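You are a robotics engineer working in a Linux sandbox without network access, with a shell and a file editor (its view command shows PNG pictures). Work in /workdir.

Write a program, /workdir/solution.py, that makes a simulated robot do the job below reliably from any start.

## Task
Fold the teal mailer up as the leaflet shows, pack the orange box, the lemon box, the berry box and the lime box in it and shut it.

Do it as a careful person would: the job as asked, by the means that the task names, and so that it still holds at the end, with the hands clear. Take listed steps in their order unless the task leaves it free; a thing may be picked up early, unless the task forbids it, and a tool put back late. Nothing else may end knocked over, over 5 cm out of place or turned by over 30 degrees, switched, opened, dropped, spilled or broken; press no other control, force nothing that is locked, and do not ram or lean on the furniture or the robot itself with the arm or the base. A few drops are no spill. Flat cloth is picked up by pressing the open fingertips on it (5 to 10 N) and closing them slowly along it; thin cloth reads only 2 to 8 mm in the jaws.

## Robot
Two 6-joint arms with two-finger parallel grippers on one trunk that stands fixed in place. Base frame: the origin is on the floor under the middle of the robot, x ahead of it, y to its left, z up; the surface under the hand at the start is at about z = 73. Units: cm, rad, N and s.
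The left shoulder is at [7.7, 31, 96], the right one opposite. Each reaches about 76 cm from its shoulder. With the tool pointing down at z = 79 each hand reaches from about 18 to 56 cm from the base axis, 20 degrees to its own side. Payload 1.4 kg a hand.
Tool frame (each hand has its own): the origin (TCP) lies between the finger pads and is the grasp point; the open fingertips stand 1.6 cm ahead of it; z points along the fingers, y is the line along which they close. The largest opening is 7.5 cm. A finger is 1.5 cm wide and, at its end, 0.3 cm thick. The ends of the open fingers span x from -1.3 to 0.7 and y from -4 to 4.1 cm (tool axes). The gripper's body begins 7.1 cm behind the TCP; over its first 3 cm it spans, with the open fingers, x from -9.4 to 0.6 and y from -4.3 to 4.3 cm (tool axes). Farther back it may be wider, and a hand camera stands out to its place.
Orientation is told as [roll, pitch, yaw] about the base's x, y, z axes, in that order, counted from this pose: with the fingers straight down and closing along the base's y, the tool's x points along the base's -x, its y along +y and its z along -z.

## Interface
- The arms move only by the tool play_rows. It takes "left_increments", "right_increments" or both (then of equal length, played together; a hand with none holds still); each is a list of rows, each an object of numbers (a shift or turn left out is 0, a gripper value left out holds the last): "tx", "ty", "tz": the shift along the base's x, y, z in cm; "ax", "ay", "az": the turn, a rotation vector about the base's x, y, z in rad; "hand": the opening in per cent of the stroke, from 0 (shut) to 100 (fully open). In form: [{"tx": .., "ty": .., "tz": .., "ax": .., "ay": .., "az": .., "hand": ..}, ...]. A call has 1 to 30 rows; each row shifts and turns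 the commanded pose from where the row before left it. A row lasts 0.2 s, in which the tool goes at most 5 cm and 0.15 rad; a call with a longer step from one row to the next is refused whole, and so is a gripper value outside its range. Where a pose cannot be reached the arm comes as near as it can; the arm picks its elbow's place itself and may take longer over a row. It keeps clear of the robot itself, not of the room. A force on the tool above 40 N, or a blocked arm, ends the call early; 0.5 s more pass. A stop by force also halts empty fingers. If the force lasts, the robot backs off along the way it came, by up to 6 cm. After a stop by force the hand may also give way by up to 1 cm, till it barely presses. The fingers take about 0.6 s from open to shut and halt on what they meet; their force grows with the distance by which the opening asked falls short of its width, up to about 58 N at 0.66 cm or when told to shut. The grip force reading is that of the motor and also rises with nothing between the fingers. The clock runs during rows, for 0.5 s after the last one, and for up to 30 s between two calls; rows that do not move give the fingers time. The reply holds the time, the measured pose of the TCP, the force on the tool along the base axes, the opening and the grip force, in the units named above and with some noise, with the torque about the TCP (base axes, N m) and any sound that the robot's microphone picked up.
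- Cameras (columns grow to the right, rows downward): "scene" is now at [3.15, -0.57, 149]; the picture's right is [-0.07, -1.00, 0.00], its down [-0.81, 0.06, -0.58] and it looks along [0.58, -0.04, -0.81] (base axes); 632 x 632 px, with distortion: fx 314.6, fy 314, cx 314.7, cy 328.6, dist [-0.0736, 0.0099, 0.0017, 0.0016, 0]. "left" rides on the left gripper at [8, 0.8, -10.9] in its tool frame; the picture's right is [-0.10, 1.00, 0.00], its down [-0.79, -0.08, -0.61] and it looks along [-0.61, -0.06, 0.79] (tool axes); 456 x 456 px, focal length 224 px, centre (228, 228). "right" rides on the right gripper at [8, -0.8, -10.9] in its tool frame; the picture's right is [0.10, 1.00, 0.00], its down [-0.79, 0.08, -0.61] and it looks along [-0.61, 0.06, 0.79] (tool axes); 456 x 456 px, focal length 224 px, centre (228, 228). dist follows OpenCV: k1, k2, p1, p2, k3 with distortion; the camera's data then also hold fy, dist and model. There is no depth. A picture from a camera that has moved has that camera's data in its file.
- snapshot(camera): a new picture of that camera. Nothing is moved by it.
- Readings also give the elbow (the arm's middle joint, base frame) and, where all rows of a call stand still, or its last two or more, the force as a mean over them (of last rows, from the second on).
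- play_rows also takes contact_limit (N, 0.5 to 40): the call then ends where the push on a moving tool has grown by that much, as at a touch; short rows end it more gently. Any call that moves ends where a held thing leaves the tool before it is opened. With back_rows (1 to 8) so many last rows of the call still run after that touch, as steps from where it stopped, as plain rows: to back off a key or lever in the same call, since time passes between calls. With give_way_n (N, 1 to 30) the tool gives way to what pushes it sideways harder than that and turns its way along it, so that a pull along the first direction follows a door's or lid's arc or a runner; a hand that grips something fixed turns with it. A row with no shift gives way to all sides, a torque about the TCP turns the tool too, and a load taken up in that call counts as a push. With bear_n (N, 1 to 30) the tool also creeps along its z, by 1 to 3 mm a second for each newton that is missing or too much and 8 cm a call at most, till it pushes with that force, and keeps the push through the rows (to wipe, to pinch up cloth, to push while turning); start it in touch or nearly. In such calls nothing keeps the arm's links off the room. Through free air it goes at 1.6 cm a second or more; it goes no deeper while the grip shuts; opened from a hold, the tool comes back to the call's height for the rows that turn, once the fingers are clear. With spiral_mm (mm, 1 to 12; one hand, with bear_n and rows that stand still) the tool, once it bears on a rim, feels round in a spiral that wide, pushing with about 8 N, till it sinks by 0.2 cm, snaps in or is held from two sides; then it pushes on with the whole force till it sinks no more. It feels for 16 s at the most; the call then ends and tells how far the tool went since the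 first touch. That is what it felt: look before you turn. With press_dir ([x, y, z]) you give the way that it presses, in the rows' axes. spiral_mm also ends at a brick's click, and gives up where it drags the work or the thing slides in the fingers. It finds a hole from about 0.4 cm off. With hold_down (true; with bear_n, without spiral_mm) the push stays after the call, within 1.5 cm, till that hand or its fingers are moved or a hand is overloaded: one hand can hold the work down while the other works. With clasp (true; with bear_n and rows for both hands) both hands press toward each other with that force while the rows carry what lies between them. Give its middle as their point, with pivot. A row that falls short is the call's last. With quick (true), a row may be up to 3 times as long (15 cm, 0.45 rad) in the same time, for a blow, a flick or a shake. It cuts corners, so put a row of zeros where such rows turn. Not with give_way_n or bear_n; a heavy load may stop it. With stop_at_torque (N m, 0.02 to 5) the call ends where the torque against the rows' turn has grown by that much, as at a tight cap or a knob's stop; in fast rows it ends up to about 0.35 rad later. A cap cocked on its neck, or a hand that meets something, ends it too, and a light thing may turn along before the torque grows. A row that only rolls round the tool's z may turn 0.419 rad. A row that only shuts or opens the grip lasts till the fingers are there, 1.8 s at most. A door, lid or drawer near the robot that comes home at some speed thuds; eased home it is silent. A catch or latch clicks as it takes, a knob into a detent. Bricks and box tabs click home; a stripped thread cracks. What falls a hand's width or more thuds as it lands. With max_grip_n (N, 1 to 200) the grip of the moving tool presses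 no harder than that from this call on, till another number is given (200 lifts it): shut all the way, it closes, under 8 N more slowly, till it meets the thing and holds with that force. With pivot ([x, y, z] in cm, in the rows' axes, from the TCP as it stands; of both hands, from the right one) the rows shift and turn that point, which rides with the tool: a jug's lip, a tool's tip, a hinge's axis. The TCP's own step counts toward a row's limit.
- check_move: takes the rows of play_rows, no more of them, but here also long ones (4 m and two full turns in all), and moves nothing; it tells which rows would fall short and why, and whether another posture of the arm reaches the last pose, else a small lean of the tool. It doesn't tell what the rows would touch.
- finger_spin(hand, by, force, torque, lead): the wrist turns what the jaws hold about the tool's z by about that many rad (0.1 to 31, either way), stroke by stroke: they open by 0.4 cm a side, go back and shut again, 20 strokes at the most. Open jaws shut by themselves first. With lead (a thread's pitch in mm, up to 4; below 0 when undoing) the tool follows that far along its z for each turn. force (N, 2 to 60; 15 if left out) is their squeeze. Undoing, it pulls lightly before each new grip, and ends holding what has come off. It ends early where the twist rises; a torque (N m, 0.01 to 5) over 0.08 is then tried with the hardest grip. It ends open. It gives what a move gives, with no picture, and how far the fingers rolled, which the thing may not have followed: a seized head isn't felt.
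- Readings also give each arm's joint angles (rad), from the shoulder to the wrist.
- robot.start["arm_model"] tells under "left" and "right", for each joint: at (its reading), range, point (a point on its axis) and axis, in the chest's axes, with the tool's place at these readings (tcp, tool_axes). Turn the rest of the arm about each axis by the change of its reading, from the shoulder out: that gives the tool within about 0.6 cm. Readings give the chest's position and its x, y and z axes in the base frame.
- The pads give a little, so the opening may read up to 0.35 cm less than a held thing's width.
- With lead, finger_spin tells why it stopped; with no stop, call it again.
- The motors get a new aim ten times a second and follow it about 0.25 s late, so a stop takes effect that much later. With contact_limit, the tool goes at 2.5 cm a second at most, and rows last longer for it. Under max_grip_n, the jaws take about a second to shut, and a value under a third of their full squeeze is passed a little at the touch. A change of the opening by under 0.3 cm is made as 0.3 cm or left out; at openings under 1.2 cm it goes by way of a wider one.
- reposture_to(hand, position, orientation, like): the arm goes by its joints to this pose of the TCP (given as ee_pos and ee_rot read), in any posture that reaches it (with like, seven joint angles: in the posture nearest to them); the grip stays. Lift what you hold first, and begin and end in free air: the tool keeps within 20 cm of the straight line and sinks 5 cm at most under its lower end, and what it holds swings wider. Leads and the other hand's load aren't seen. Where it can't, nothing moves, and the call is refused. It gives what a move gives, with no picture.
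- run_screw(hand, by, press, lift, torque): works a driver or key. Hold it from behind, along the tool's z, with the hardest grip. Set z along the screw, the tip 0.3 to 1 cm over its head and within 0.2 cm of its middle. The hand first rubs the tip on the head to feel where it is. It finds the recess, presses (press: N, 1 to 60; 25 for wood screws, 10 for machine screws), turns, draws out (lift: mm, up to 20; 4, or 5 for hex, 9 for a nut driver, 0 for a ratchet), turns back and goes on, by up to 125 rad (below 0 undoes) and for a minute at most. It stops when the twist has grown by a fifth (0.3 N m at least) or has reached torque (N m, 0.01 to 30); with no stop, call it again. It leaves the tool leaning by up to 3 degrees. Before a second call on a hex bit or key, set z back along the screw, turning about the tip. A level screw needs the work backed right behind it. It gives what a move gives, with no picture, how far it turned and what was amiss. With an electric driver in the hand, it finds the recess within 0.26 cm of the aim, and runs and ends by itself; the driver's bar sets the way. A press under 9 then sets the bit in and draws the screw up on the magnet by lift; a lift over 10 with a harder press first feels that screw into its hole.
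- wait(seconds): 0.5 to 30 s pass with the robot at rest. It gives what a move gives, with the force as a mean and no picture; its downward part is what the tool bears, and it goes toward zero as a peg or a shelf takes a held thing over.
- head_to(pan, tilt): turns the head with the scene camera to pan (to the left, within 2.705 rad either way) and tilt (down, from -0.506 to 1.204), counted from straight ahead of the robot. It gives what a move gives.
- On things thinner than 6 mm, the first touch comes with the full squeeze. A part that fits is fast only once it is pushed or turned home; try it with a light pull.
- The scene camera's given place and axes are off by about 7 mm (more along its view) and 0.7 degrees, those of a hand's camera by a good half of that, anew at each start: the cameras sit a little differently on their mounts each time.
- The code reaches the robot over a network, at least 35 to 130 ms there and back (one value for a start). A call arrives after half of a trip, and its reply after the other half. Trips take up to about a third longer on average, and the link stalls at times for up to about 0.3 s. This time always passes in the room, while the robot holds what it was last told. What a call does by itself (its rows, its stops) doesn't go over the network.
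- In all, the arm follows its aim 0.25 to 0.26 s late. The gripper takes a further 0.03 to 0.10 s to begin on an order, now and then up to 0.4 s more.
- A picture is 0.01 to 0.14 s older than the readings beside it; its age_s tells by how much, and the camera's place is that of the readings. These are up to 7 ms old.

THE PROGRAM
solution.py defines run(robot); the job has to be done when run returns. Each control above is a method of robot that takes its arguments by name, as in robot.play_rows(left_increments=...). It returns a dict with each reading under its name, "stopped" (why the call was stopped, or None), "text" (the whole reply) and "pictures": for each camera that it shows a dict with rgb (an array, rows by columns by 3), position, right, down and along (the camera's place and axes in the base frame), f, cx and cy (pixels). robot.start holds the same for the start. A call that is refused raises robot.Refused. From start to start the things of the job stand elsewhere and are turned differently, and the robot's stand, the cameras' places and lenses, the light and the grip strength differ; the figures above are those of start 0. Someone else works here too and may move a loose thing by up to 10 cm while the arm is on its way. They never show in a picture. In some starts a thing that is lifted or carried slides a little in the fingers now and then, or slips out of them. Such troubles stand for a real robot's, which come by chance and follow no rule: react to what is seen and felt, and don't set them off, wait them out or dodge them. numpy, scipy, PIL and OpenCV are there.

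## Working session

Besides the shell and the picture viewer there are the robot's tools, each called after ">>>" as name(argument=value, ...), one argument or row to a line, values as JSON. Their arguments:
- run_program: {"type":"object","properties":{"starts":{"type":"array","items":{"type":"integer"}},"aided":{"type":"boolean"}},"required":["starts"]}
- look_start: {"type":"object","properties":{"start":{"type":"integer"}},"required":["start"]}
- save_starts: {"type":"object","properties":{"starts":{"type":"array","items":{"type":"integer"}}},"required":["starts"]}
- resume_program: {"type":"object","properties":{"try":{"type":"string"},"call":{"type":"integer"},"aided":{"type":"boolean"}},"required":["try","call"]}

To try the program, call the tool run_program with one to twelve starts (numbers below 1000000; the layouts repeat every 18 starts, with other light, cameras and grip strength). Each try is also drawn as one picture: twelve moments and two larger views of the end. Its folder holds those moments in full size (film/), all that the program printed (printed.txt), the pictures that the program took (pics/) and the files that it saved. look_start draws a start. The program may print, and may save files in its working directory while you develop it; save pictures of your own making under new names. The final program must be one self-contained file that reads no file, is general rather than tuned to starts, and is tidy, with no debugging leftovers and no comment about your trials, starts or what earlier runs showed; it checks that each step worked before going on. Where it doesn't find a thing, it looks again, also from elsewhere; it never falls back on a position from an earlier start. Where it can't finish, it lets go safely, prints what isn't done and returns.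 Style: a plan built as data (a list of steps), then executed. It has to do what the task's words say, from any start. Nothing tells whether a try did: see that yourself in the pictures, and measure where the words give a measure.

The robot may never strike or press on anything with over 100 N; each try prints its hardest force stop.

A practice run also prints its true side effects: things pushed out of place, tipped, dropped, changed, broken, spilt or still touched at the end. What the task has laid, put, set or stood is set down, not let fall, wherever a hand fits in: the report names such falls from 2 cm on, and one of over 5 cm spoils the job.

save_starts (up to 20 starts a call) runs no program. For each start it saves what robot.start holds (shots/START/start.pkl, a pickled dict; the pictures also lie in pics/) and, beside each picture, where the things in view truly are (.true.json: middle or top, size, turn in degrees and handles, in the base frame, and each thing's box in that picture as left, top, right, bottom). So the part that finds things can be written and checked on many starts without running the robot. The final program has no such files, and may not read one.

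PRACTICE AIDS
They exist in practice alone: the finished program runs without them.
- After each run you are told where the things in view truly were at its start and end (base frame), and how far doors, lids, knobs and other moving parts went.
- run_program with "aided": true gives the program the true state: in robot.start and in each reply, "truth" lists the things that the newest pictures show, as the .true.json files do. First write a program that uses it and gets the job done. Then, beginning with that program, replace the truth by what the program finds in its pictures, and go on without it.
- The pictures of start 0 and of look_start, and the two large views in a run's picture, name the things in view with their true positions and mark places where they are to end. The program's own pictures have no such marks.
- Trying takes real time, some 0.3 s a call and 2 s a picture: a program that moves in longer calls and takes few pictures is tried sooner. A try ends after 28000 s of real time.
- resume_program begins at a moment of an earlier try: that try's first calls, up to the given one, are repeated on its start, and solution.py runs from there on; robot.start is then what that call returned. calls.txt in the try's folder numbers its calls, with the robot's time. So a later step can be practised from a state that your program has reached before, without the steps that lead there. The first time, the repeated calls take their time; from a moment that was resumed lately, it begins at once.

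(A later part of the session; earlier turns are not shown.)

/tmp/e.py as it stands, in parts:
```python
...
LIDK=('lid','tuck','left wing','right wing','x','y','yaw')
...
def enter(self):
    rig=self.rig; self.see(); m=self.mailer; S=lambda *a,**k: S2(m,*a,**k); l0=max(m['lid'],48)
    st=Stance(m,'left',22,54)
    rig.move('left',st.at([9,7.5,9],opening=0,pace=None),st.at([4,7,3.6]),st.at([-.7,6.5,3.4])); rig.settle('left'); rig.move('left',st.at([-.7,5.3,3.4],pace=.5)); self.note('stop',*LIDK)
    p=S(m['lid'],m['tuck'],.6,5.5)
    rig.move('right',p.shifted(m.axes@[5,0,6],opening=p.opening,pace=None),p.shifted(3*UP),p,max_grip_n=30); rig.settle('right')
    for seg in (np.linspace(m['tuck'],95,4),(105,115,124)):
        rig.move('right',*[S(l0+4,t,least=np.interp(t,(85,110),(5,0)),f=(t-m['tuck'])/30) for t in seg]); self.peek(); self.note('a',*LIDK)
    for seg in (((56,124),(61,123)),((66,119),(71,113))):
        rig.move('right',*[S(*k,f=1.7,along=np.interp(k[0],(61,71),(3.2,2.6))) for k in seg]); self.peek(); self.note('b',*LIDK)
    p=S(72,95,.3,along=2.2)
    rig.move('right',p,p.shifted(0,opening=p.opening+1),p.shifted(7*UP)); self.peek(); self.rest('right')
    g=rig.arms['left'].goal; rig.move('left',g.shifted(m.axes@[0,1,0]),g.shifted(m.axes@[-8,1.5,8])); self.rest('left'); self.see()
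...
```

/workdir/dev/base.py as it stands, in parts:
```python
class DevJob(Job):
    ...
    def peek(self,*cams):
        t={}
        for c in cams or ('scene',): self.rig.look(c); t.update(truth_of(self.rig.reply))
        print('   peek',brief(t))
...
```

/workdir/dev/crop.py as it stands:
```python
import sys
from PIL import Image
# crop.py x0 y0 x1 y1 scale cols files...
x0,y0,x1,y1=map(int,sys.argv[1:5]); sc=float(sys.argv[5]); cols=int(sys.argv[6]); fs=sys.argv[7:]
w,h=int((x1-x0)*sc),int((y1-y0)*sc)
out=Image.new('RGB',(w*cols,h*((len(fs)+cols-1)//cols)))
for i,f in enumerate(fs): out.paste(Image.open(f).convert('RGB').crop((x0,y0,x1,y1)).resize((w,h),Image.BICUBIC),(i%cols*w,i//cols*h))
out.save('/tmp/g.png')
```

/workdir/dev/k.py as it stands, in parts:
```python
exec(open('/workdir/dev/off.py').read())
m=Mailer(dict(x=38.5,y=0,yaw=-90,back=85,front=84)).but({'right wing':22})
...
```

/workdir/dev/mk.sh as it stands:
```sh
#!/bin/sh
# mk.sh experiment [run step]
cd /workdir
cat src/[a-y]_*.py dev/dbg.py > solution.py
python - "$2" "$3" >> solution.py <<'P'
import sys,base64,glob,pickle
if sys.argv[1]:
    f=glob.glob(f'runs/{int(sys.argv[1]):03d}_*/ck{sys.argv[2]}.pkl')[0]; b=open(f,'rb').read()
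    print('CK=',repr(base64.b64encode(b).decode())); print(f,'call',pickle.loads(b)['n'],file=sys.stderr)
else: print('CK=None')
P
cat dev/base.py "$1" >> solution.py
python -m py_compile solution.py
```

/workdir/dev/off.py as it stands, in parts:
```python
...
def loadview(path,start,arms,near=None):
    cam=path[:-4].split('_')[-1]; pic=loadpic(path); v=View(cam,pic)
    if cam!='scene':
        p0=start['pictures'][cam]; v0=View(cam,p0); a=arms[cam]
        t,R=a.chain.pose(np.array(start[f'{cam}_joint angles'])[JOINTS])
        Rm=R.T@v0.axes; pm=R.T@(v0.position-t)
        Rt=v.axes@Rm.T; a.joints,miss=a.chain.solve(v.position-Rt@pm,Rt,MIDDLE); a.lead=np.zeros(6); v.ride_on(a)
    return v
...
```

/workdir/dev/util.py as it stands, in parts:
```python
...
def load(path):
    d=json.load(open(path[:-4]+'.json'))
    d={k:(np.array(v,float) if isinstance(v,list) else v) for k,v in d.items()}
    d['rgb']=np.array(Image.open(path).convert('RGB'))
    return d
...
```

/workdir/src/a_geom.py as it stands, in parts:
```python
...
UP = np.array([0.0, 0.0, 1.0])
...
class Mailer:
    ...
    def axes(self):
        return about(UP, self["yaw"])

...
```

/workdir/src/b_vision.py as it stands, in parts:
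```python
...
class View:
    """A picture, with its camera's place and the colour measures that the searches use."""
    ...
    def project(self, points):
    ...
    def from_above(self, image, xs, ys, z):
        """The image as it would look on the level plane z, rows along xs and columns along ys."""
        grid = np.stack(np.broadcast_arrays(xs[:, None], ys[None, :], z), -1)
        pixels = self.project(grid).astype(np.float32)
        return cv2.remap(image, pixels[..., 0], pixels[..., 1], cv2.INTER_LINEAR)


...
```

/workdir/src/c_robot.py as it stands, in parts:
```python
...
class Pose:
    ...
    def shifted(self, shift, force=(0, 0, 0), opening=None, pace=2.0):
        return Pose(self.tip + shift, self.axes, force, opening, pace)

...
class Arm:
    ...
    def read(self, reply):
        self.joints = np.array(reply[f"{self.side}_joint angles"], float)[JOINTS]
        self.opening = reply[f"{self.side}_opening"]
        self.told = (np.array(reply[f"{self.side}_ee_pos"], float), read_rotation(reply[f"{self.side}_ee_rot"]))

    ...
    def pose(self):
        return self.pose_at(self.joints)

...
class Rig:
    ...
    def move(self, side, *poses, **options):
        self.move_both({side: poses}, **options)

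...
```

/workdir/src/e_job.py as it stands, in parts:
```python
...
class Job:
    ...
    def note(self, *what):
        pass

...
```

>>> resume_program(
  try="072_start5",
  call=519,
  aided=true,
)

```text
start 5: the program ran to its end; ended at 1039 s after 46 calls; force stops 0; side effects: none; picture: runs/074_start5/film.png
truly, at the start (base frame, cm): teal mailer middle [37.2, 0.6, 73.1], turned -57.0 degrees; orange box middle [46.4, 32.7, 73.9], turned 145.0 degrees; teal mailer inside top [37.6, 0.8, 73.2], turned -57.0 degrees; lemon box middle [54.5, -17.8, 73.9], turned -93.0 degrees; berry box middle [61.9, 18.7, 73.9], turned -51.0 degrees; lime box middle [52.3, -29.8, 73.9], turned 125.0 degrees; teal mailer left outer wall middle [31.4, 9.7, 73.1], turned to -0.0 degrees (shut 90.0, open 0.0); teal mailer left wall top middle [29.9, 12.0, 73.1], turned to -0.0 degrees (shut 90.0, open 0.0); teal mailer left inner wall middle [28.5, 14.3, 73.1], turned to -0.0 degrees (shut 90.0, open 0.0); teal mailer left back ear middle [37.9, 13.1, 73.1], turned to 0.0 degrees (shut 90.0, open 0.0); teal mailer left front ear middle [25.7, 5.3, 73.1], turned to -0.0 degrees (shut 90.0, open 0.0); teal mailer back wall middle [43.5, 4.6, 73.1], turned to -0.0 degrees (shut 90.0, open 0.0); teal mailer front wall middle [31.0, -3.3, 73.1], turned to 0.0 degrees (shut 90.0, open 0.0); teal mailer left lid wing middle [44.7, 16.4, 73.1], turned to 0.0 degrees (shut 90.0, open 0.0); flask cup middle [47.5, -60.0, 89.6], turned -90.0 degrees; teal mailer lid middle [49.6, 8.5, 73.1], turned to -0.0 degrees (shut 90.0, open 0.0)
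truly, at the end (base frame, cm): teal mailer middle [42.2, -1.1, 73.1], turned -88.0 degrees; berry box middle [42.0, 1.1, 74.1], turned 2.0 degrees; teal mailer right lid wing middle [41.9, -8.6, 78.7], turned to 87.9 degrees (shut 90.0, open 0.0); teal mailer right front ear middle [39.6, -9.2, 75.4], turned to 89.4 degrees (shut 90.0, open 0.0); teal mailer right wall top middle [42.4, -9.2, 78.1], turned to 90.5 degrees (shut 90.0, open 0.0); teal mailer right outer wall middle [42.4, -9.4, 75.6], turned to 89.5 degrees (shut 90.0, open 0.0); teal mailer right inner wall middle [42.4, -8.9, 75.7], turned to 88.7 degrees (shut 90.0, open 0.0); teal mailer tuck flap middle [36.5, -1.3, 81.3], turned to 56.9 degrees (shut 90.0, open 0.0); teal mailer left lid wing middle [41.5, 6.4, 78.7], turned to 87.9 degrees (shut 90.0, open 0.0); teal mailer left wall top middle [41.9, 7.0, 78.1], turned to 89.5 degrees (shut 90.0, open 0.0); teal mailer left outer wall middle [41.9, 7.2, 75.6], turned to 89.5 degrees (shut 90.0, open 0.0); teal mailer front wall middle [37.3, -1.3, 75.6], turned to 91.0 degrees (shut 90.0, open 0.0); cracked liner middle [49.5, -44.0, 81.7], turned 90.0 degrees; teal mailer lid middle [42.7, -1.1, 80.3], turned to 61.5 degrees (shut 90.0, open 0.0); flask cup middle [47.5, -60.0, 89.6], turned -90.0 degrees; flask casing middle [47.5, -60.0, 80.5], turned -90.0 degrees
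truly, parts that move: teal mailer left outer wall turns from 90 (shut) to 0 (open) degrees: -0 at the start, -0 to 89.5 on the way, 89.5 at the end; teal mailer left wall top turns from 90 (shut) to 0 (open) degrees: -0 at the start, -0 to 89.5 on the way, 89.5 at the end; teal mailer left inner wall turns from 90 (shut) to 0 (open) degrees: -0 at the start, -0 to -0 on the way, -0 at the end; teal mailer left back ear turns from 90 (shut) to 0 (open) degrees: 0 at the start, 0 to 0 on the way, 0 at the end; teal mailer left front ear turns from 90 (shut) to 0 (open) degrees: -0 at the start, -0 to -0 on the way, -0 at the end; teal mailer back wall turns from 90 (shut) to 0 (open) degrees: -0 at the start, -0 to 91.6 on the way, 91.5 at the end; teal mailer front wall turns from 90 (shut) to 0 (open) degrees: 0 at the start, 0 to 91.6 on the way, 91 at the end; teal mailer left lid wing turns from 90 (shut) to 0 (open) degrees: 0 at the start, 0 to 95.5 on the way, 87.9 at the end
7 rw=89.7 rr=90.5 rfe=89.4 ri=88.6 ro=89.5 tuck=69.4 lid=52 front=90.1 back=91.5 lw=87.5 lr=89.5 lo=89.4
   peek x=42.6 y=-0.9 yaw=-87 lw=88.1 lr=89.5 lid=70.3 lo=89.4 tuck=69.4 front=90.1 back=91.5 rw=88.1 rr=90.5 ri=88.6 rfe=89.4 ro=89.5
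   see x=42.6 y=-0.9 yaw=-87 rw=87.5 rr=90.5 rfe=89.4 ri=88.7 ro=89.4 tuck=69.4 lid=51 front=90.1 back=91.5 lw=87.5 lr=89.5 lo=89.4
   peek x=42.6 y=-0.9 yaw=-87 rw=87.5 rfe=89.4 rr=90.5 ro=89.4 tuck=69.4 lw=87.5 ri=88.7 lr=89.5 lo=89.4 front=90.1 lid=51 back=91.5
[71 c532] enter
   see x=42.6 y=-0.9 yaw=-87 rw=87.5 rr=90.5 rfe=89.4 ri=88.7 ro=89.4 tuck=69.4 lid=51 front=90.1 back=91.5 lw=87.5 lr=89.5 lo=89.4
   stop  L(1.0 5.2 3.5|-0.0 0.0 -0.3 o0.0 g19 F0 5 -1) 51 69.4 87.5 87.5 42.6 -0.9 -87
   peek x=42.5 y=-0.9 yaw=-87 back=91.4 tuck=97.3 lid=51.9 rw=87.5 front=90.1 rr=90.5 lw=87.5 lr=89.5 rfe=89.4 lo=89.4 ri=88.7 ro=89.4
   a  L(0.9 5.2 3.5|-0.1 0.0 -0.4 o0.0 g19 F1 3 -1) R(0.9 -3.2 9.3|-0.2 0.3 0.4 o3.6 g0 F1 -1 2) 51.9 97.3 87.5 87.5 42.5 -0.9 -87
   peek x=42.8 y=-0.8 yaw=-88 back=91.1 tuck=120.4 lid=53.6 rw=87.6 front=90.1 rr=90.5 rfe=89.4 lw=87.6 ri=88.7 lr=89.5 ro=89.4 lo=89.4
   a  L(1.0 5.4 3.5|0.0 0.3 -0.4 o0.0 g18 F-0 4 -1) R(0.8 -1.9 8.6|-0.3 0.3 0.3 o3.0 g1 F1 -4 1) 53.6 120.4 87.6 87.6 42.8 -0.8 -88
   peek x=42.8 y=-0.8 yaw=-88 back=91 tuck=120.9 lid=55.4 rw=87.6 front=90.1 rr=90.5 rfe=89.4 ri=88.7 lw=87.6 lr=89.5 ro=89.4 lo=89.4
   b  L(1.0 5.4 3.5|0.0 0.3 -0.4 o0.0 g18 F1 4 -2) R(0.7 -1.9 8.3|-0.4 0.4 0.8 o3.3 g1 F0 -2 3) 55.4 120.9 87.6 87.6 42.8 -0.8 -88
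   peek x=42.8 y=-0.8 yaw=-88 back=90.9 tuck=120.4 lid=58.7 rw=87.7 front=90.1 rr=90.5 rfe=89.4 ri=88.7 ro=89.4 lw=87.7 lr=89.5 lo=89.4
   b  L(1.0 5.5 3.4|-0.0 0.3 -0.4 o0.0 g18 F1 4 -0) R(0.6 -2.2 7.7|-0.5 0.8 1.1 o3.3 g1 F-1 -0 2) 58.7 120.4 87.7 87.7 42.8 -0.8 -88
   peek x=42.2 y=-1.1 yaw=-88 back=91.2 tuck=71.4 lid=46.8 lw=87.3 lr=89.5 lo=89.4 rw=87.3 ri=88.7 rr=90.5 ro=89.4 front=90.1 rfe=89.4
   see x=42.2 y=-1.1 yaw=-88 rw=87.3 rr=90.5 rfe=89.4 ri=88.7 ro=89.4 tuck=71.4 lid=46.8 front=90.1 back=91.2 lw=87.3 lr=89.5 lo=89.4
[72 c556] home
   peek x=42.2 y=-1.1 yaw=-88 lid=87 front=91.6 tuck=55.5 lw=88.6 lr=89.5 back=91.6 lo=89.5 rw=88.6 rr=90.5 ri=88.7 rfe=89.4
   see x=42.2 y=-1.1 yaw=-88 rw=87.9 rr=90.5 rfe=89.4 ri=88.7 ro=89.5 tuck=56.9 lid=61.5 front=91 back=91.5 lw=87.9 lr=89.5 lo=89.5
   peek x=42.2 y=-1.1 yaw=-88 rw=87.9 rfe=89.4 rr=90.5 ro=89.5 ri=88.7 tuck=56.9 lw=87.9 lr=89.5 lo=89.5 front=91 lid=61.5 back=91.5
[73 call 565] end
```

```bash
cd /workdir; python - <<'E'
s=open('dev/x10.py').read()
a=s.index("    for seg in (((56,124)"); b=s.index("    p=S(72,95")
s=s[:a]+"""    arm=rig.arms['right']; bias=-1.0*UP
    for lid,t in ((58,122),(63,119),(67,116),(71,112),(72,110),(72,110)):
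        p=S(lid,t,f=1.7,along=3.0); p.force[:3]+=bias
        rig.move('right',p); bias=bias+1.3*(p.tip-arm.pose.tip); self.peek(); self.note('b %s'%(bias@m.axes).round(1),*LIDK)
"""+s[b:]
s=s.replace("p=S(72,95,.3,along=2.2)\n","p=S(72,100,.1,along=2.6); p.force[:3]=bias[2]*UP\n").replace("p.shifted(0,opening=p.opening+1),p.shifted(7*UP)","p.shifted(0,bias[2]*UP,opening=p.opening+1.5),p.shifted(0),p.shifted(-7*p.axes[:,2])")
open('dev/x10.py','w').write(s)
E
(cat dev/x9.py dev/x10.py; echo "PLAN=[()]*70+[('trainlid',),('enter',),('home',)]
def run(robot): drive(robot,DevJob,PLAN)") > /tmp/e.py; sh dev/mk.sh /tmp/e.py 74 71
```

```text
runs/074_start5/ck71.pkl call 532
```

>>> resume_program(
  try="074_start5",
  call=532,
  aided=true,
)

```text
start 5: the program ran to its end; ended at 1042 s after 39 calls; force stops 0; side effects: none; picture: runs/075_start5/film.png
truly, at the start (base frame, cm): teal mailer middle [37.2, 0.6, 73.1], turned -57.0 degrees; orange box middle [46.4, 32.7, 73.9], turned 145.0 degrees; teal mailer inside top [37.6, 0.8, 73.2], turned -57.0 degrees; lemon box middle [54.5, -17.8, 73.9], turned -93.0 degrees; berry box middle [61.9, 18.7, 73.9], turned -51.0 degrees; lime box middle [52.3, -29.8, 73.9], turned 125.0 degrees; teal mailer left outer wall middle [31.4, 9.7, 73.1], turned to -0.0 degrees (shut 90.0, open 0.0); teal mailer left wall top middle [29.9, 12.0, 73.1], turned to -0.0 degrees (shut 90.0, open 0.0); teal mailer left inner wall middle [28.5, 14.3, 73.1], turned to -0.0 degrees (shut 90.0, open 0.0); teal mailer left back ear middle [37.9, 13.1, 73.1], turned to 0.0 degrees (shut 90.0, open 0.0); teal mailer left front ear middle [25.7, 5.3, 73.1], turned to -0.0 degrees (shut 90.0, open 0.0); teal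 mailer back wall middle [43.5, 4.6, 73.1], turned to -0.0 degrees (shut 90.0, open 0.0); teal mailer front wall middle [31.0, -3.3, 73.1], turned to 0.0 degrees (shut 90.0, open 0.0); teal mailer left lid wing middle [44.7, 16.4, 73.1], turned to 0.0 degrees (shut 90.0, open 0.0); flask cup middle [47.5, -60.0, 89.6], turned -90.0 degrees; teal mailer lid middle [49.6, 8.5, 73.1], turned to -0.0 degrees (shut 90.0, open 0.0)
truly, at the end (base frame, cm): teal mailer middle [42.2, -1.1, 73.1], turned -89.0 degrees; berry box middle [42.1, 1.1, 74.1], turned 1.0 degrees; teal mailer right front ear middle [39.6, -9.3, 75.5], turned to 89.4 degrees (shut 90.0, open 0.0); teal mailer right wall top middle [42.4, -9.2, 78.1], turned to 90.4 degrees (shut 90.0, open 0.0); teal mailer right outer wall middle [42.4, -9.5, 75.6], turned to 89.5 degrees (shut 90.0, open 0.0); teal mailer right inner wall middle [42.4, -8.9, 75.7], turned to 88.7 degrees (shut 90.0, open 0.0); teal mailer left wall top middle [42.1, 6.9, 78.1], turned to 89.5 degrees (shut 90.0, open 0.0); teal mailer left outer wall middle [42.1, 7.2, 75.6], turned to 89.4 degrees (shut 90.0, open 0.0); teal mailer left lid wing middle [42.0, 6.3, 76.1], turned to 88.8 degrees (shut 90.0, open 0.0); teal mailer left inner wall middle [42.1, 6.6, 75.7], turned to 89.6 degrees (shut 90.0, open 0.0); teal mailer front wall middle [37.3, -1.2, 75.6], turned to 89.2 degrees (shut 90.0, open 0.0); teal mailer tuck flap middle [37.5, -1.3, 75.5], turned to 88.3 degrees (shut 90.0, open 0.0); cracked liner middle [49.5, -44.0, 81.7], turned 90.0 degrees; teal mailer lid middle [42.2, -1.1, 77.9], turned to 91.2 degrees (shut 90.0, open 0.0); flask cup middle [47.5, -60.0, 89.6], turned -90.0 degrees; flask casing middle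 [47.5, -60.0, 80.5], turned -90.0 degrees
truly, parts that move: teal mailer left outer wall turns from 90 (shut) to 0 (open) degrees: -0 at the start, -0 to 89.5 on the way, 89.4 at the end; teal mailer left wall top turns from 90 (shut) to 0 (open) degrees: -0 at the start, -0 to 89.5 on the way, 89.5 at the end; teal mailer left inner wall turns from 90 (shut) to 0 (open) degrees: -0 at the start, -0 to 89.6 on the way, 89.6 at the end; teal mailer left back ear turns from 90 (shut) to 0 (open) degrees: 0 at the start, 0 to 0 on the way, 0 at the end; teal mailer left front ear turns from 90 (shut) to 0 (open) degrees: -0 at the start, -0 to -0 on the way, -0 at the end; teal mailer back wall turns from 90 (shut) to 0 (open) degrees: -0 at the start, -0 to 91.5 on the way, 91.3 at the end; teal mailer front wall turns from 90 (shut) to 0 (open) degrees: 0 at the start, 0 to 90.1 on the way, 89.2 at the end; teal mailer left lid wing turns from 90 (shut) to 0 (open) degrees: 0 at the start, 0 to 95.5 on the way, 88.8 at the end
2 3.5|0.0 0.1 -0.3 o0.0 g19 F2 4 -0) R(0.9 -2.0 8.4|-0.2 0.2 0.1 o3.0 g0 F1 -3 2) 55.5 123.5 87.6 87.6 42.6 -0.9 -88
   peek x=42.6 y=-0.9 yaw=-88 back=91.1 tuck=122.1 lid=56.1 rw=87.7 front=90.1 rr=90.5 rfe=89.4 ri=88.7 lw=87.7 ro=89.4 lr=89.5 lo=89.4
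   b [ 0.1 -0.3 -1.2]  L(1.0 5.2 3.5|0.0 0.1 -0.3 o0.0 g18 F0 4 -1) R(1.0 -2.2 8.2|-0.1 0.2 0.1 o3.0 g1 F-1 0 1) 56.1 122.1 87.7 87.7 42.6 -0.9 -88
   peek x=42.6 y=-0.9 yaw=-88 back=91 tuck=117.6 lid=61 rw=87.8 front=90.1 rr=90.5 rfe=89.4 ri=88.7 ro=89.4 lw=87.8 lr=89.5 lo=89.4
   b [ 0.3 -0.4 -1.4]  L(1.0 5.2 3.5|0.0 0.1 -0.3 o0.0 g19 F1 5 -1) R(1.0 -2.5 7.6|-0.1 0.1 0.2 o3.3 g1 F0 -1 2) 61 117.6 87.8 87.8 42.6 -0.9 -88
   peek x=42.6 y=-0.9 yaw=-87 back=91.1 tuck=114.6 lid=67.1 front=90.1 rw=88 rr=90.5 rfe=89.4 ri=88.7 ro=89.4 lw=88 lr=89.5 lo=89.4
   b [ 0.3 -0.4 -1.4]  L(1.0 5.2 3.5|0.0 0.1 -0.3 o0.0 g18 F1 4 -0) R(1.1 -2.7 6.8|-0.0 0.0 -0.0 o3.4 g1 F-0 0 2) 67.1 114.6 88 88 42.6 -0.9 -87
   peek x=42.6 y=-0.9 yaw=-87 back=91.3 tuck=109.8 lid=69.4 front=90.1 rw=88.1 rr=90.5 rfe=89.4 ri=88.7 ro=89.5 lw=88.1 lr=89.5 lo=89.4
   b [ 0.2 -0.3 -1.3]  L(1.0 5.2 3.5|0.0 0.1 -0.3 o0.0 g19 F1 3 -1) R(1.2 -2.8 6.3|0.1 -0.0 -0.1 o4.0 g1 F-0 0 1) 69.4 109.8 88.1 88.1 42.6 -0.9 -87
   peek x=42.6 y=-1 yaw=-88 back=91.5 tuck=111.2 lid=69.8 front=90.1 rw=88.1 rr=90.5 rfe=89.4 ri=88.7 ro=89.5 lw=88.1 lr=89.5 lo=89.5
   b [-0.  -0.7 -1.3]  L(1.0 5.3 3.5|0.0 0.1 -0.3 o0.0 g19 F1 4 -1) R(1.3 -2.6 6.2|0.2 0.2 0.0 o4.0 g0 F-0 -2 0) 69.8 111.2 88.1 88.1 42.6 -1 -88
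   peek x=42.6 y=-1 yaw=-88 back=91.5 tuck=115.2 lid=70.4 front=90 rw=88.1 rr=90.5 rfe=89.4 ri=88.7 ro=89.5 lw=88.1 lr=89.5 lo=89.5
   b [-0.1 -0.9 -1.3]  L(1.0 5.3 3.5|0.0 0.1 -0.3 o0.0 g19 F1 3 -1) R(1.2 -2.7 6.1|0.1 0.2 -0.0 o3.8 g1 F0 0 2) 70.4 115.2 88.1 88.1 42.6 -1 -88
   peek x=42.2 y=-1.1 yaw=-89 back=91.3 lid=66.3 rw=88 tuck=103.1 rr=90.5 lw=88 lr=89.5 lo=89.4 rfe=89.4 ri=88.7 ro=89.4 front=89
   see x=42.2 y=-1.1 yaw=-89 rw=88 rfe=89.4 rr=90.5 ro=89.4 tuck=103.1 lw=88 ri=88.7 lr=89.5 lo=89.4 front=89 lid=66.3 back=91.3
[72 c562] home
   peek x=42.2 y=-1.1 yaw=-89 lid=91.2 tuck=88.3 front=89.2 lr=89.5 lw=88.8 back=91.3 lo=89.4 rw=88.8 rr=90.5 rfe=89.4 ri=88.7 ro=89.4
   see x=42.2 y=-1.1 yaw=-89 rw=88.8 rfe=89.4 rr=90.4 ro=89.5 tuck=88.3 lw=88.8 ri=88.7 lr=89.5 lo=89.4 front=89.2 lid=91.2 back=91.3 li=89.6
   peek x=42.2 y=-1.1 yaw=-89 rfe=89.4 rr=90.4 ro=89.5 rw=88.8 ri=88.7 lr=89.5 lo=89.4 lw=88.8 li=89.6 front=89.2 tuck=88.3 lid=91.2
[73 call 571] end
```

```bash
cd /workdir; for r in 028 044 047 048 059 061 066 069 071; do echo "## $r"; f=$(ls runs/${r}_*/solution.py); awk '/^PLAN/{p=1} p' $f | grep -v '^def run' | tail -6 | cut -c1-700; done; echo; grep -n '^K[BF]=' runs/047*/solution.py | cut -c1-330; sed -n '/^def front/,/^DevJob/p' runs/044*/solution.py | cut -c1-400; cat runs/028*/printed.txt | cut -c1-250 | head -20
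```

```text
## 028
PLAN=[()]*2+[('park','lemon',(42,-30,0)),('hold','left',(0,4),(0,38,0,90),0,18)]+[('lift','right','front',3,-9.9,-90,p,f,l) for p,f,l in((0,4,-2),(30,4,-2),(30,2.5,-2),(30,6,-2),(30,4,4),(30,4,-8))]+[('withdraw','left'),('rest','right'),('see',)]
## 044
PLAN=[()]*3+[('ramp','right','front',(3,-4.89),-90,5.0),('ramp','right','right wing',(7.46,15.8),0,4.12),('rest','right'),('see',),
 ('hold','left',(6,-3),(0,38,33,90),0,15),('wedge',),('withdraw','left'),('see',),('hold','left',(17.3,0),(0,38,0,90),STROKE,22),('stage2',),('withdraw','left'),('rest','right'),('see',),
 ('hold','left',(6,1.5),(0,35,12,90),0,15),('front',),('withdraw','left'),('rest','right'),('see',)]
## 047
PLAN=[()]*21+[('set',{'front':83.7})]
for s in ('right','left'):
    PLAN+=[('hold',OTHER[s],(17.3,0),(0,38,0,90),STROKE,22),('ear',s,'back'),('ear',s,'front'),('withdraw',OTHER[s]),('rest',s),('see',)]
## 048
PLAN=[()]*34+[('ramp','right','right inner',(13.5,-.3),0,5.08,32,39),('rest','right'),('see',),('hold','left',(3.3,0),(-90,34,16,180),0,14),('roll','right'),('withdraw','left'),('rest','right'),('see',)]
## 059
PLAN=[()]*46+[('withdraw','left'),('see',),('ramp','left','left inner',(13.5,-.3),0,5.08,32,39),('rest','left'),('see',),('hold','right',(3.3,0),(-90,34,16,180),0,14),('roll','left'),('squeeze','left'),('press','left'),('withdraw','right'),('see',)]
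## 061
PLAN=[()]*48+[('tow','right',41.5),('ramp','left','left inner',(13.5,-.3),0,5.08,32,39),('rest','left'),('see',),('hold','right',(3.3,0),(-90,34,16,180),0,14),('roll','left'),('squeeze','left'),('press','left'),('withdraw','right'),('see',)]
## 066
PLAN=[()]*62+[('wings',),('tuck',),('overfold',),('lower',),('shut',)]
## 069
PLAN=[()]*65+[('overfold',),('unclamp','left'),('see',),('lower',),('shut',)]
## 071
PLAN=[()]*68+[('foldtuck',),('lower',),('shut',)]

943:KB=[(-22,11.6,5.9,.5,187,-31,8,-90),(0,11.6,5.9,.4,187,-31,8,-90),(25,11.6,6.2,.4,187,-31,-8,-90),(60,11.6,6.5,.3,187,-29,-27,-90),(90,11.6,6.4,.3,187,-27,-31,-90),(134,11.6,5.7,.4,187,-24,-31,-90)]
944:KF=[(-22,11.6,-5.9,.5,187,-24,22,90),(0,11.6,-5.9,.4,187,-24,22,90),(25,11.6,-6.2,.4,187,-24,18,90),(60,11.6,-6.5,.3,187,-24,10,90),(90,11.6,-6.4,.3,187,-24,5,90),(134,11.6,-5.7,.4,187,-24,0,90)]
def front(self):
    rig,m=self.rig,self.mailer
    st=Stance(m,'right',0,35,25,90)
    rig.move('right',st.at([5.5,-11.5,6],opening=0,pace=None),st.at([5.5,-11,.55])); rig.settle('right')
    rig.move('right',st.at([5.5,-9.1,.55],pace=.5)); self.note('in')
    K=[(20,5.5,-9.05,.9,0,35,25,90),(45,5.5,-8.5,.5,0,35,25,90),(65,5.5,-8.4,.35,0,35,25,90),(90,5.5,-8.4,.35,0,35,20,90),(130,5.5,-8.7,.3,0,35,15,90),(152,5.5,-8.8,.2,0,35,15,90)]
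    self.go('right','front',K,1,.15); self.pause(10); self.note('top'); self.go('right','front',K[:2:-1]+[(70,5.5,-8.4,.35,0,35,20,90)],0)
    self.rig.move('right',self.rig.arms['right'].goal.shifted(7*UP)); self.note('out')
DevJob.wedge=wedge; DevJob.stage2=stage2; DevJob.front=front
[2 call 33 t70] park lemon (42, -30, 0)
   gripped 3.14  R(19.4 15.5 0.3|0.0 -0.3 -0.3 o3.1 g9 F2 -3 2) x=37.7 yaw=-87 z=73.1
   [  41.7  -29.7 -180.9]
[3 call 46 t92] hold left (0, 4) (0, 38, 0, 90) 0 18
[4 call 47 t96] lift right front 3 -9.9 -90 0 4 -2
TROUBLE a move was cut short: out of reach out of reach, approached as far as the arm can: row 8 (row 8: the arm would meet the other arm; short by 1.3 cm and 0.017 rad)
```

```bash
cd /workdir; python dev/crop.py 0 0 632 632 0.85 3 shots/10/pics/*scene.png shots/13/pics/*scene.png shots/15/pics/*scene.png shots/6/pics/*scene.png shots/1/pics/*scene.png shots/17/pics/*scene.png; ls shots/10 shots/10/pics; python - <<'E'
import json,glob
t=json.load(open(glob.glob('/workdir/shots/13/pics/*scene.true.json')[0]))
t=t if isinstance(t,list) else t[list(t)[0]]
for x in t:
    if 'mailer ' not in x['name']: print(str(x)[:200])
E
```

```text
shots/10:
pics
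start.pkl

shots/10/pics:
000_left.json
000_left.png
000_left.true.json
000_right.json
000_right.png
000_right.true.json
000_scene.json
000_scene.png
000_scene.true.jsonTraceback (most recent call last):
  File "<stdin>", line 4, in <module>
TypeError: 'float' object is not iterable
```

View /tmp/g.png

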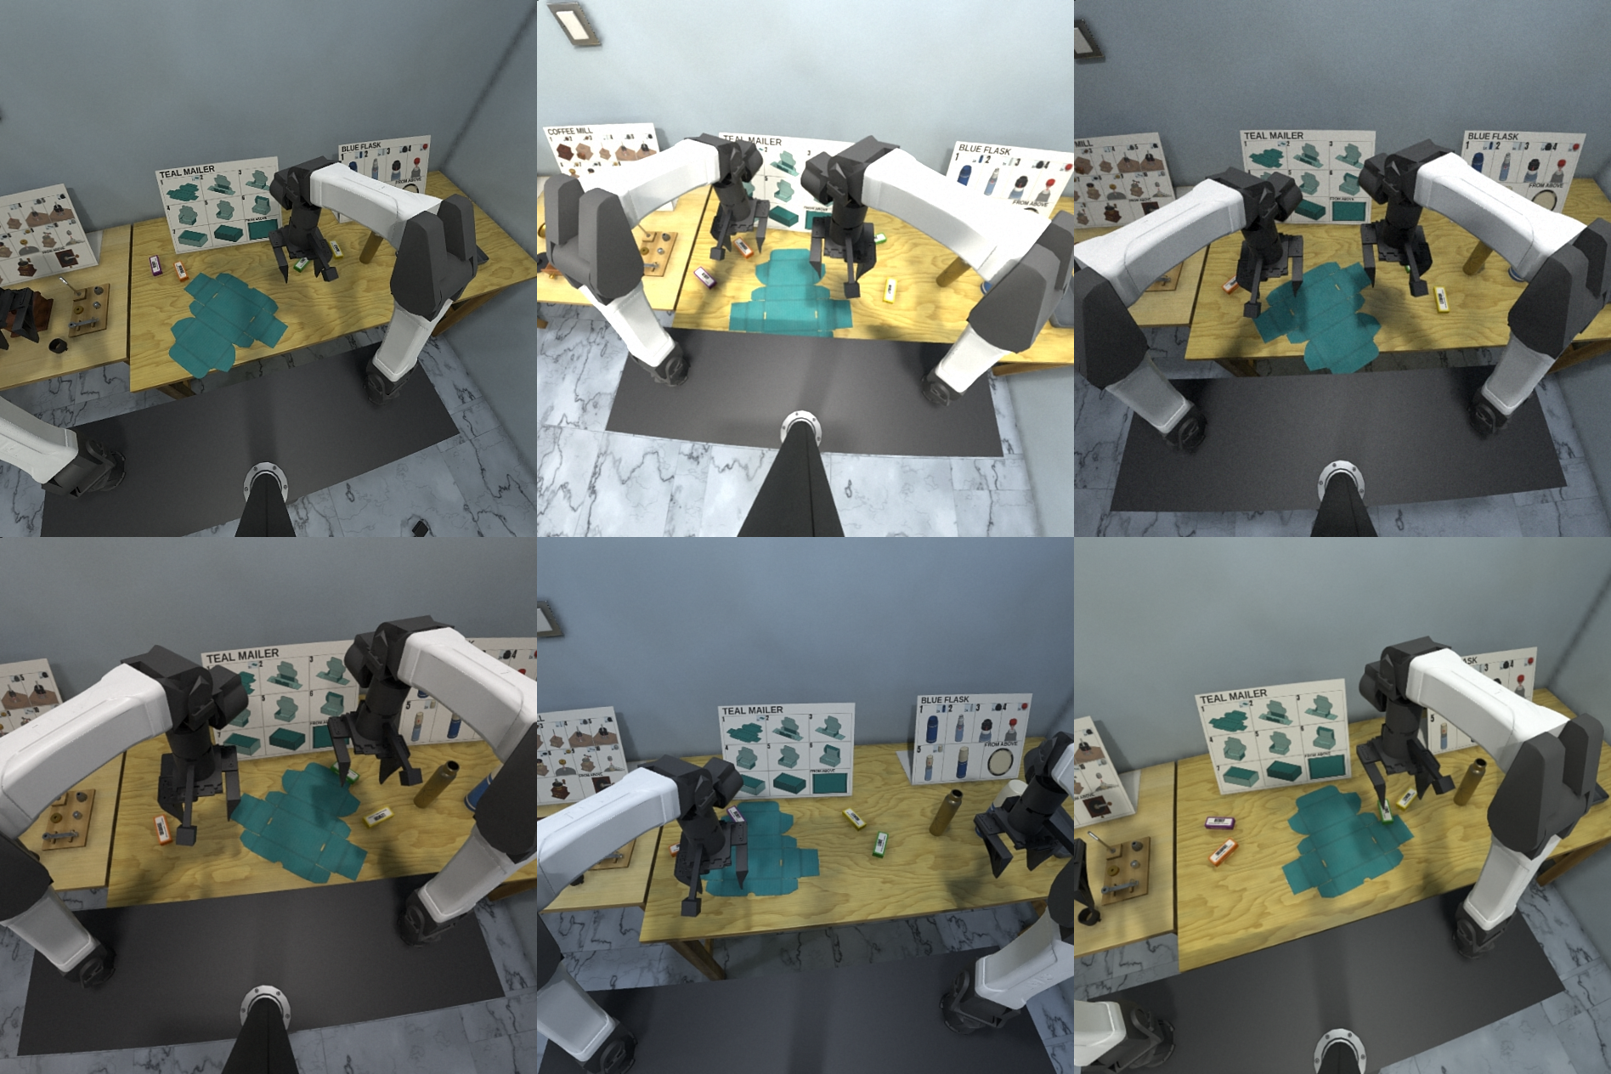

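```bash
cd /workdir; python - <<'E'
import json,glob,numpy as np
for s in range(18):
    T={}
    for f in glob.glob(f'/workdir/shots/{s}/pics/*.true.json'):
        t=json.load(open(f)); t=[v for v in t.values() if isinstance(v,list) and v and isinstance(v[0],dict)][0] if isinstance(t,dict) else t
        for x in t: T[x['name']]=x
    if s==0: print({k:(v.get('size'),v.get('centre')) for k,v in T.items() if 'mailer ' not in k and 'box' not in k})
    g=lambda n:('%.0f,%.0f,%.0f'%(*T[n]['centre'][:2],T[n]['yaw'])) if n in T else '-'
    print(s,'M',g('teal mailer'),'| leaf',g('leaflet'),'| liner',g('cracked liner'),'| board',g('parts board'),'|',*[n[:2]+' '+g(n+' box') for n in('orange','berry','lemon','lime')])
E
```

```text
{'teal mailer': ([16.5, 9.8, 0.2], [37.1, -0.8, 73.1]), 'mill crank': ([9.4, 2.1, 2.3], [44.0, 50.3, 76.1]), 'ring burr': ([5.5, 4.2, 2.7], [38.5, 58.5, 74.3])}
0 M 37,-1,-73 | leaf - | liner - | board - | or 59,30,-70 be 52,15,45 le 55,-36,-177 li 54,-26,-147
1 M 49,8,-94 | leaf - | liner 54,-49,90 | board - | or 56,28,-66 be 66,13,-151 le 61,-24,-153 li 51,-30,-26
2 M 41,15,-100 | leaf - | liner - | board - | or 41,33,-78 be 54,40,-19 le 56,-18,-141 li 45,-16,-7
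3 M 43,-2,-56 | leaf - | liner - | board - | or 56,31,-11 be 69,22,143 le 47,-27,-168 li 61,-22,-82
4 M 41,-5,-123 | leaf - | liner - | board - | or 55,29,22 be 68,20,-137 le - li 64,-17,-178
5 M 37,1,-57 | leaf - | liner - | board - | or 46,33,145 be 62,19,-51 le 54,-18,-93 li 52,-30,125
6 M 34,-12,-125 | leaf - | liner - | board - | or 38,23,16 be 59,20,101 le 36,-35,110 li 51,-29,41
7 M 36,-9,-61 | leaf - | liner - | board - | or 50,10,128 be 36,17,-20 le 37,-39,-88 li 52,-28,174
8 M 37,9,-57 | leaf - | liner - | board - | or 42,26,-125 be 53,22,-150 le 47,-20,-121 li 59,-20,76
9 M 28,-2,-90 | leaf - | liner - | board 45,50,-90 | or 39,31,124 be 50,26,-176 le 38,-18,-162 li 52,-30,120
10 M 43,-2,40 | leaf - | liner - | board 55,45,-90 | or 62,13,-167 be 67,22,8 le 56,-45,177 li 54,-31,-55
11 M 28,-8,-90 | leaf - | liner - | board - | or 26,13,-13 be 44,7,130 le 42,-38,-35 li 25,-38,4
12 M 31,6,-92 | leaf - | liner - | board - | or 33,23,-13 be 53,13,14 le 41,-22,-172 li 37,-30,88
13 M 25,5,-85 | leaf - | liner - | board - | or 48,23,-137 be 36,34,-129 le 35,-26,-14 li 54,-22,-68
14 M 32,10,-52 | leaf - | liner - | board 50,55,-90 | or 38,32,98 be 56,33,43 le 40,-32,-134 li 57,-21,138
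15 M 41,5,120 | leaf - | liner - | board - | or 48,30,137 be 64,24,-70 le 39,-32,-2 li 53,-24,10
16 M 33,-9,-75 | leaf - | liner - | board 50,45,-90 | or 48,19,-109 be 50,8,-152 le 34,-36,-3 li 51,-34,-22
17 M 38,-16,-80 | leaf - | liner - | board 50,45,-90 | or 47,18,-54 be 57,18,-109 le 49,-38,-55 li 47,-30,170
```

```bash
cd /workdir; cat > /tmp/t3.py <<'E'
exec(open('/workdir/dev/off.py').read())
ims=[]
for s in range(18):
    st=pickle.load(open(f'/workdir/shots/{s}/start.pkl','rb')); v=View('scene',st['pictures']['scene'])
    xs=np.arange(90,10,-.4); ys=np.arange(55,-62,-.4)
    im=np.ascontiguousarray(v.from_above(v.rgb,xs,ys,73.))
    for x in (20,40,60,80): cv2.line(im,(0,int((90-x)/.4)),(999,int((90-x)/.4)),(255,0,0),1)
    for y in (-40,-20,0,20,40): cv2.line(im,(int((55-y)/.4),0),(int((55-y)/.4),999),(255,0,0),1)
    cv2.putText(im,str(s),(3,16),0,.6,(255,255,0),2); ims.append(im)
ims+= [ims[0]*0]*2
cv2.imwrite('/tmp/g.png',np.vstack([np.hstack(ims[i:i+5]) for i in range(0,20,5)])[...,::-1])
E
python /tmp/t3.py
```

```text
(no output)
```

View /tmp/g.png

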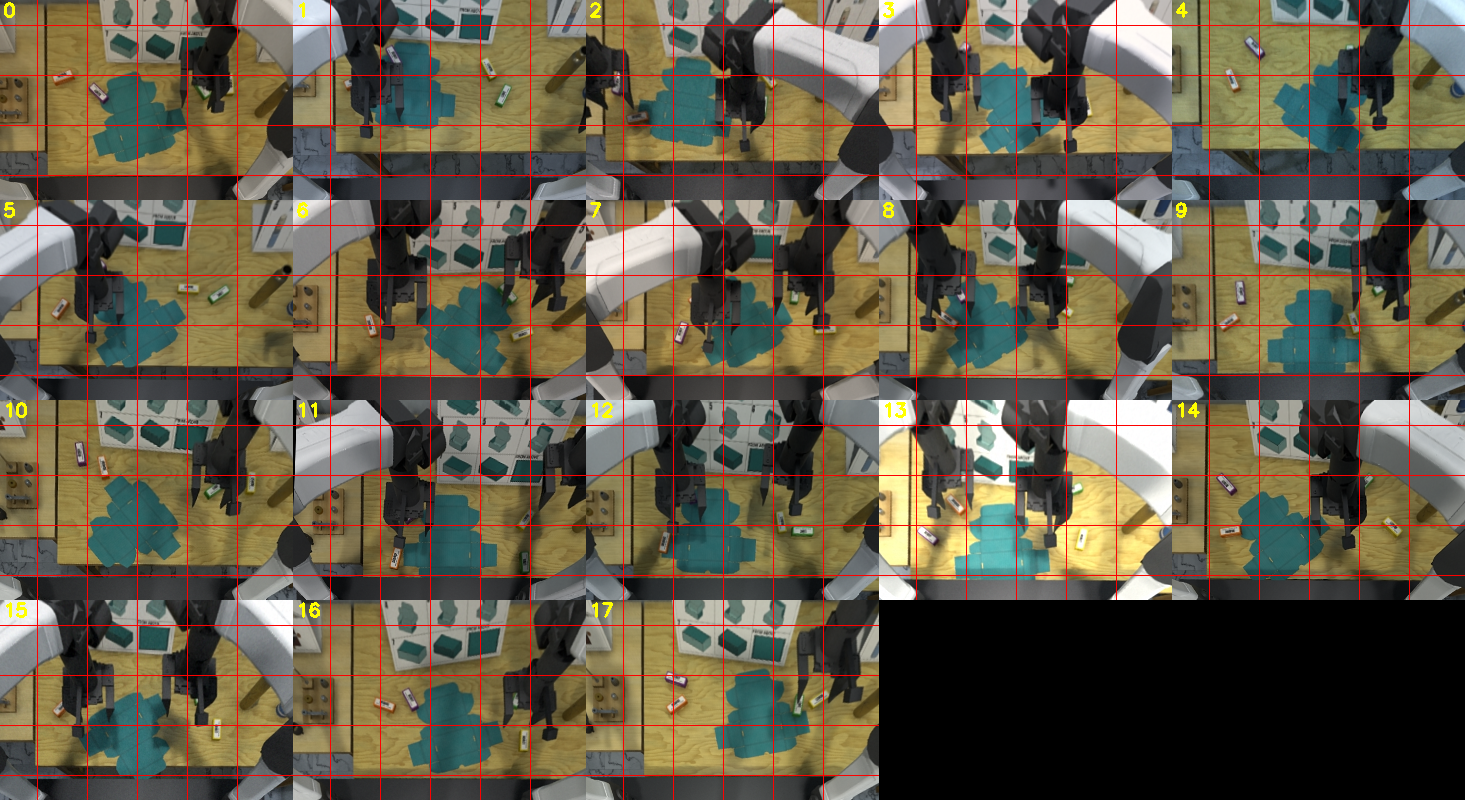

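```bash
cd /workdir; ls runs/065*/pics/*.png | xargs -n1 basename | tr '\n' ' '; cat > /tmp/t3.py <<'E'
exec(open('/workdir/dev/off.py').read())
ims=[]
for s in (0,1,4,9,10,11,13,14,16,17):
    st=pickle.load(open(f'/workdir/shots/{s}/start.pkl','rb')); v=View('scene',st['pictures']['scene'])
    t=json.load(open(f'/workdir/shots/{s}/pics/000_scene.true.json')); t=[x for x in t.values() if isinstance(x,list) and x and isinstance(x[0],dict)][0]
    col=[]
    for n in('orange','berry','lemon','lime'):
        b=[x for x in t if x['name']==n+' box']
        if not b: col.append(np.zeros((144,144,3),np.uint8)); continue
        c,r=v.project(np.array(b[0]['centre'])).astype(int); col.append(cv2.resize(v.rgb[r-24:r+24,c-24:c+24],(144,144),interpolation=cv2.INTER_CUBIC))
    ims.append(np.vstack(col))
top=np.hstack(ims)
fs=[f for f in sorted(glob.glob('/workdir/runs/065*/pics/*.png')) if 'scene' not in f][:3]
bot=np.hstack([cv2.resize(np.array(Image.open(f).convert('RGB')),(480,480)) for f in fs])
cv2.imwrite('/tmp/g.png',np.vstack([top,bot])[...,::-1])
E
python /tmp/t3.py
```

```text
494_scene.png 495_scene.png 506_right.png 514_right.png 516_scene.png Traceback (most recent call last):
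  File "/tmp/t3.py", line 15, in <module>
    cv2.imwrite('/tmp/g.png',np.vstack([top,bot])[...,::-1])
                             ~~~~~~~~~^^^^^^^^^^^
    return _nx.concatenate(arrs, 0, dtype=dtype, casting=casting)
           ~~~~~~~~~~~~~~~^^^^^^^^^^^^^^^^^^^^^^^^^^^^^^^^^^^^^^^
ValueError: all the input array dimensions except for the concatenation axis must match exactly, but along dimension 1, the array at index 0 has size 1440 and the array at index 1 has size 960
```

View /tmp/g.png

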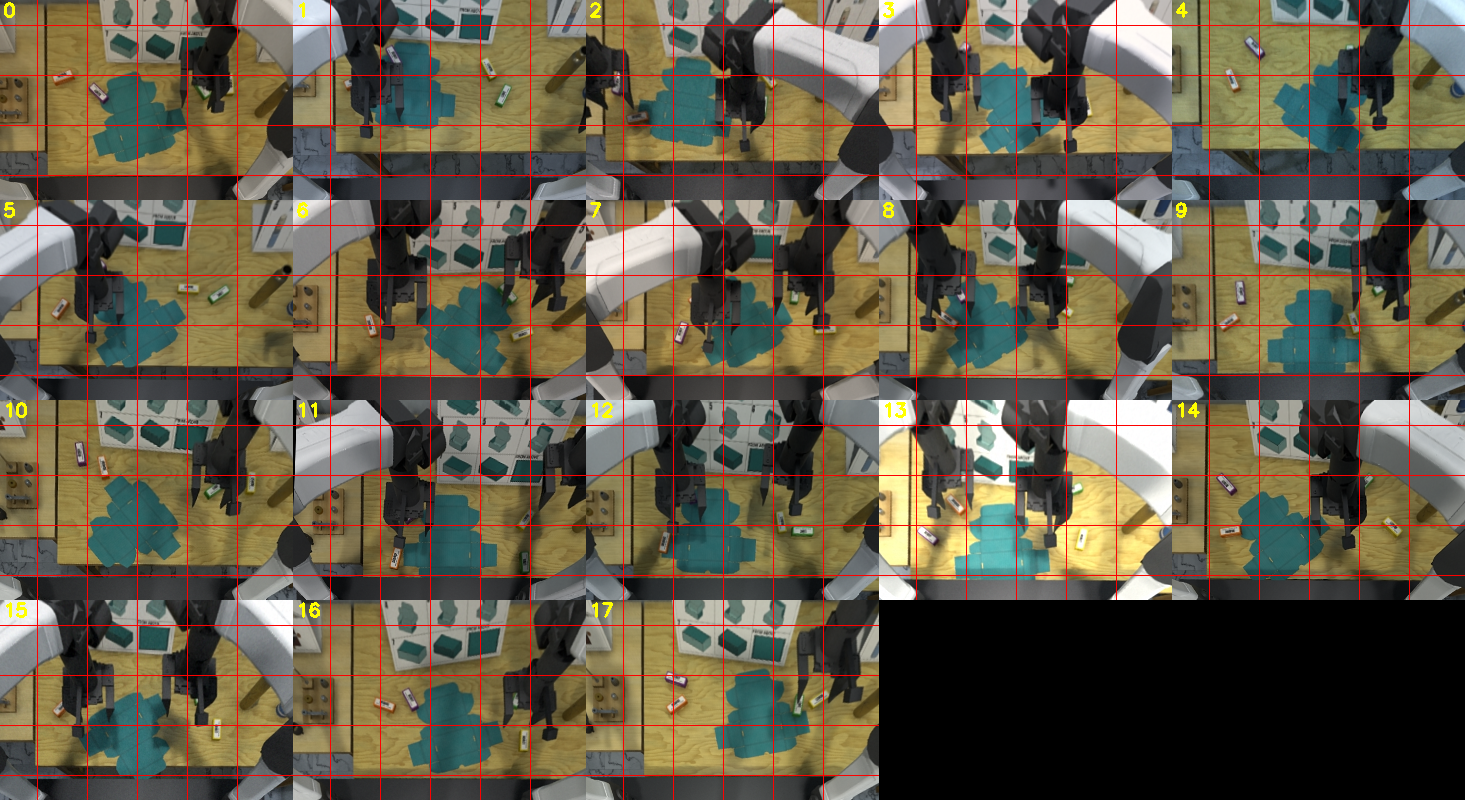

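```bash
cd /workdir; sed -i "s/if 'scene' not in f\]\[:3\]/][-3:]/" /tmp/t3.py; python /tmp/t3.py && echo ok
```

```text
ok
```

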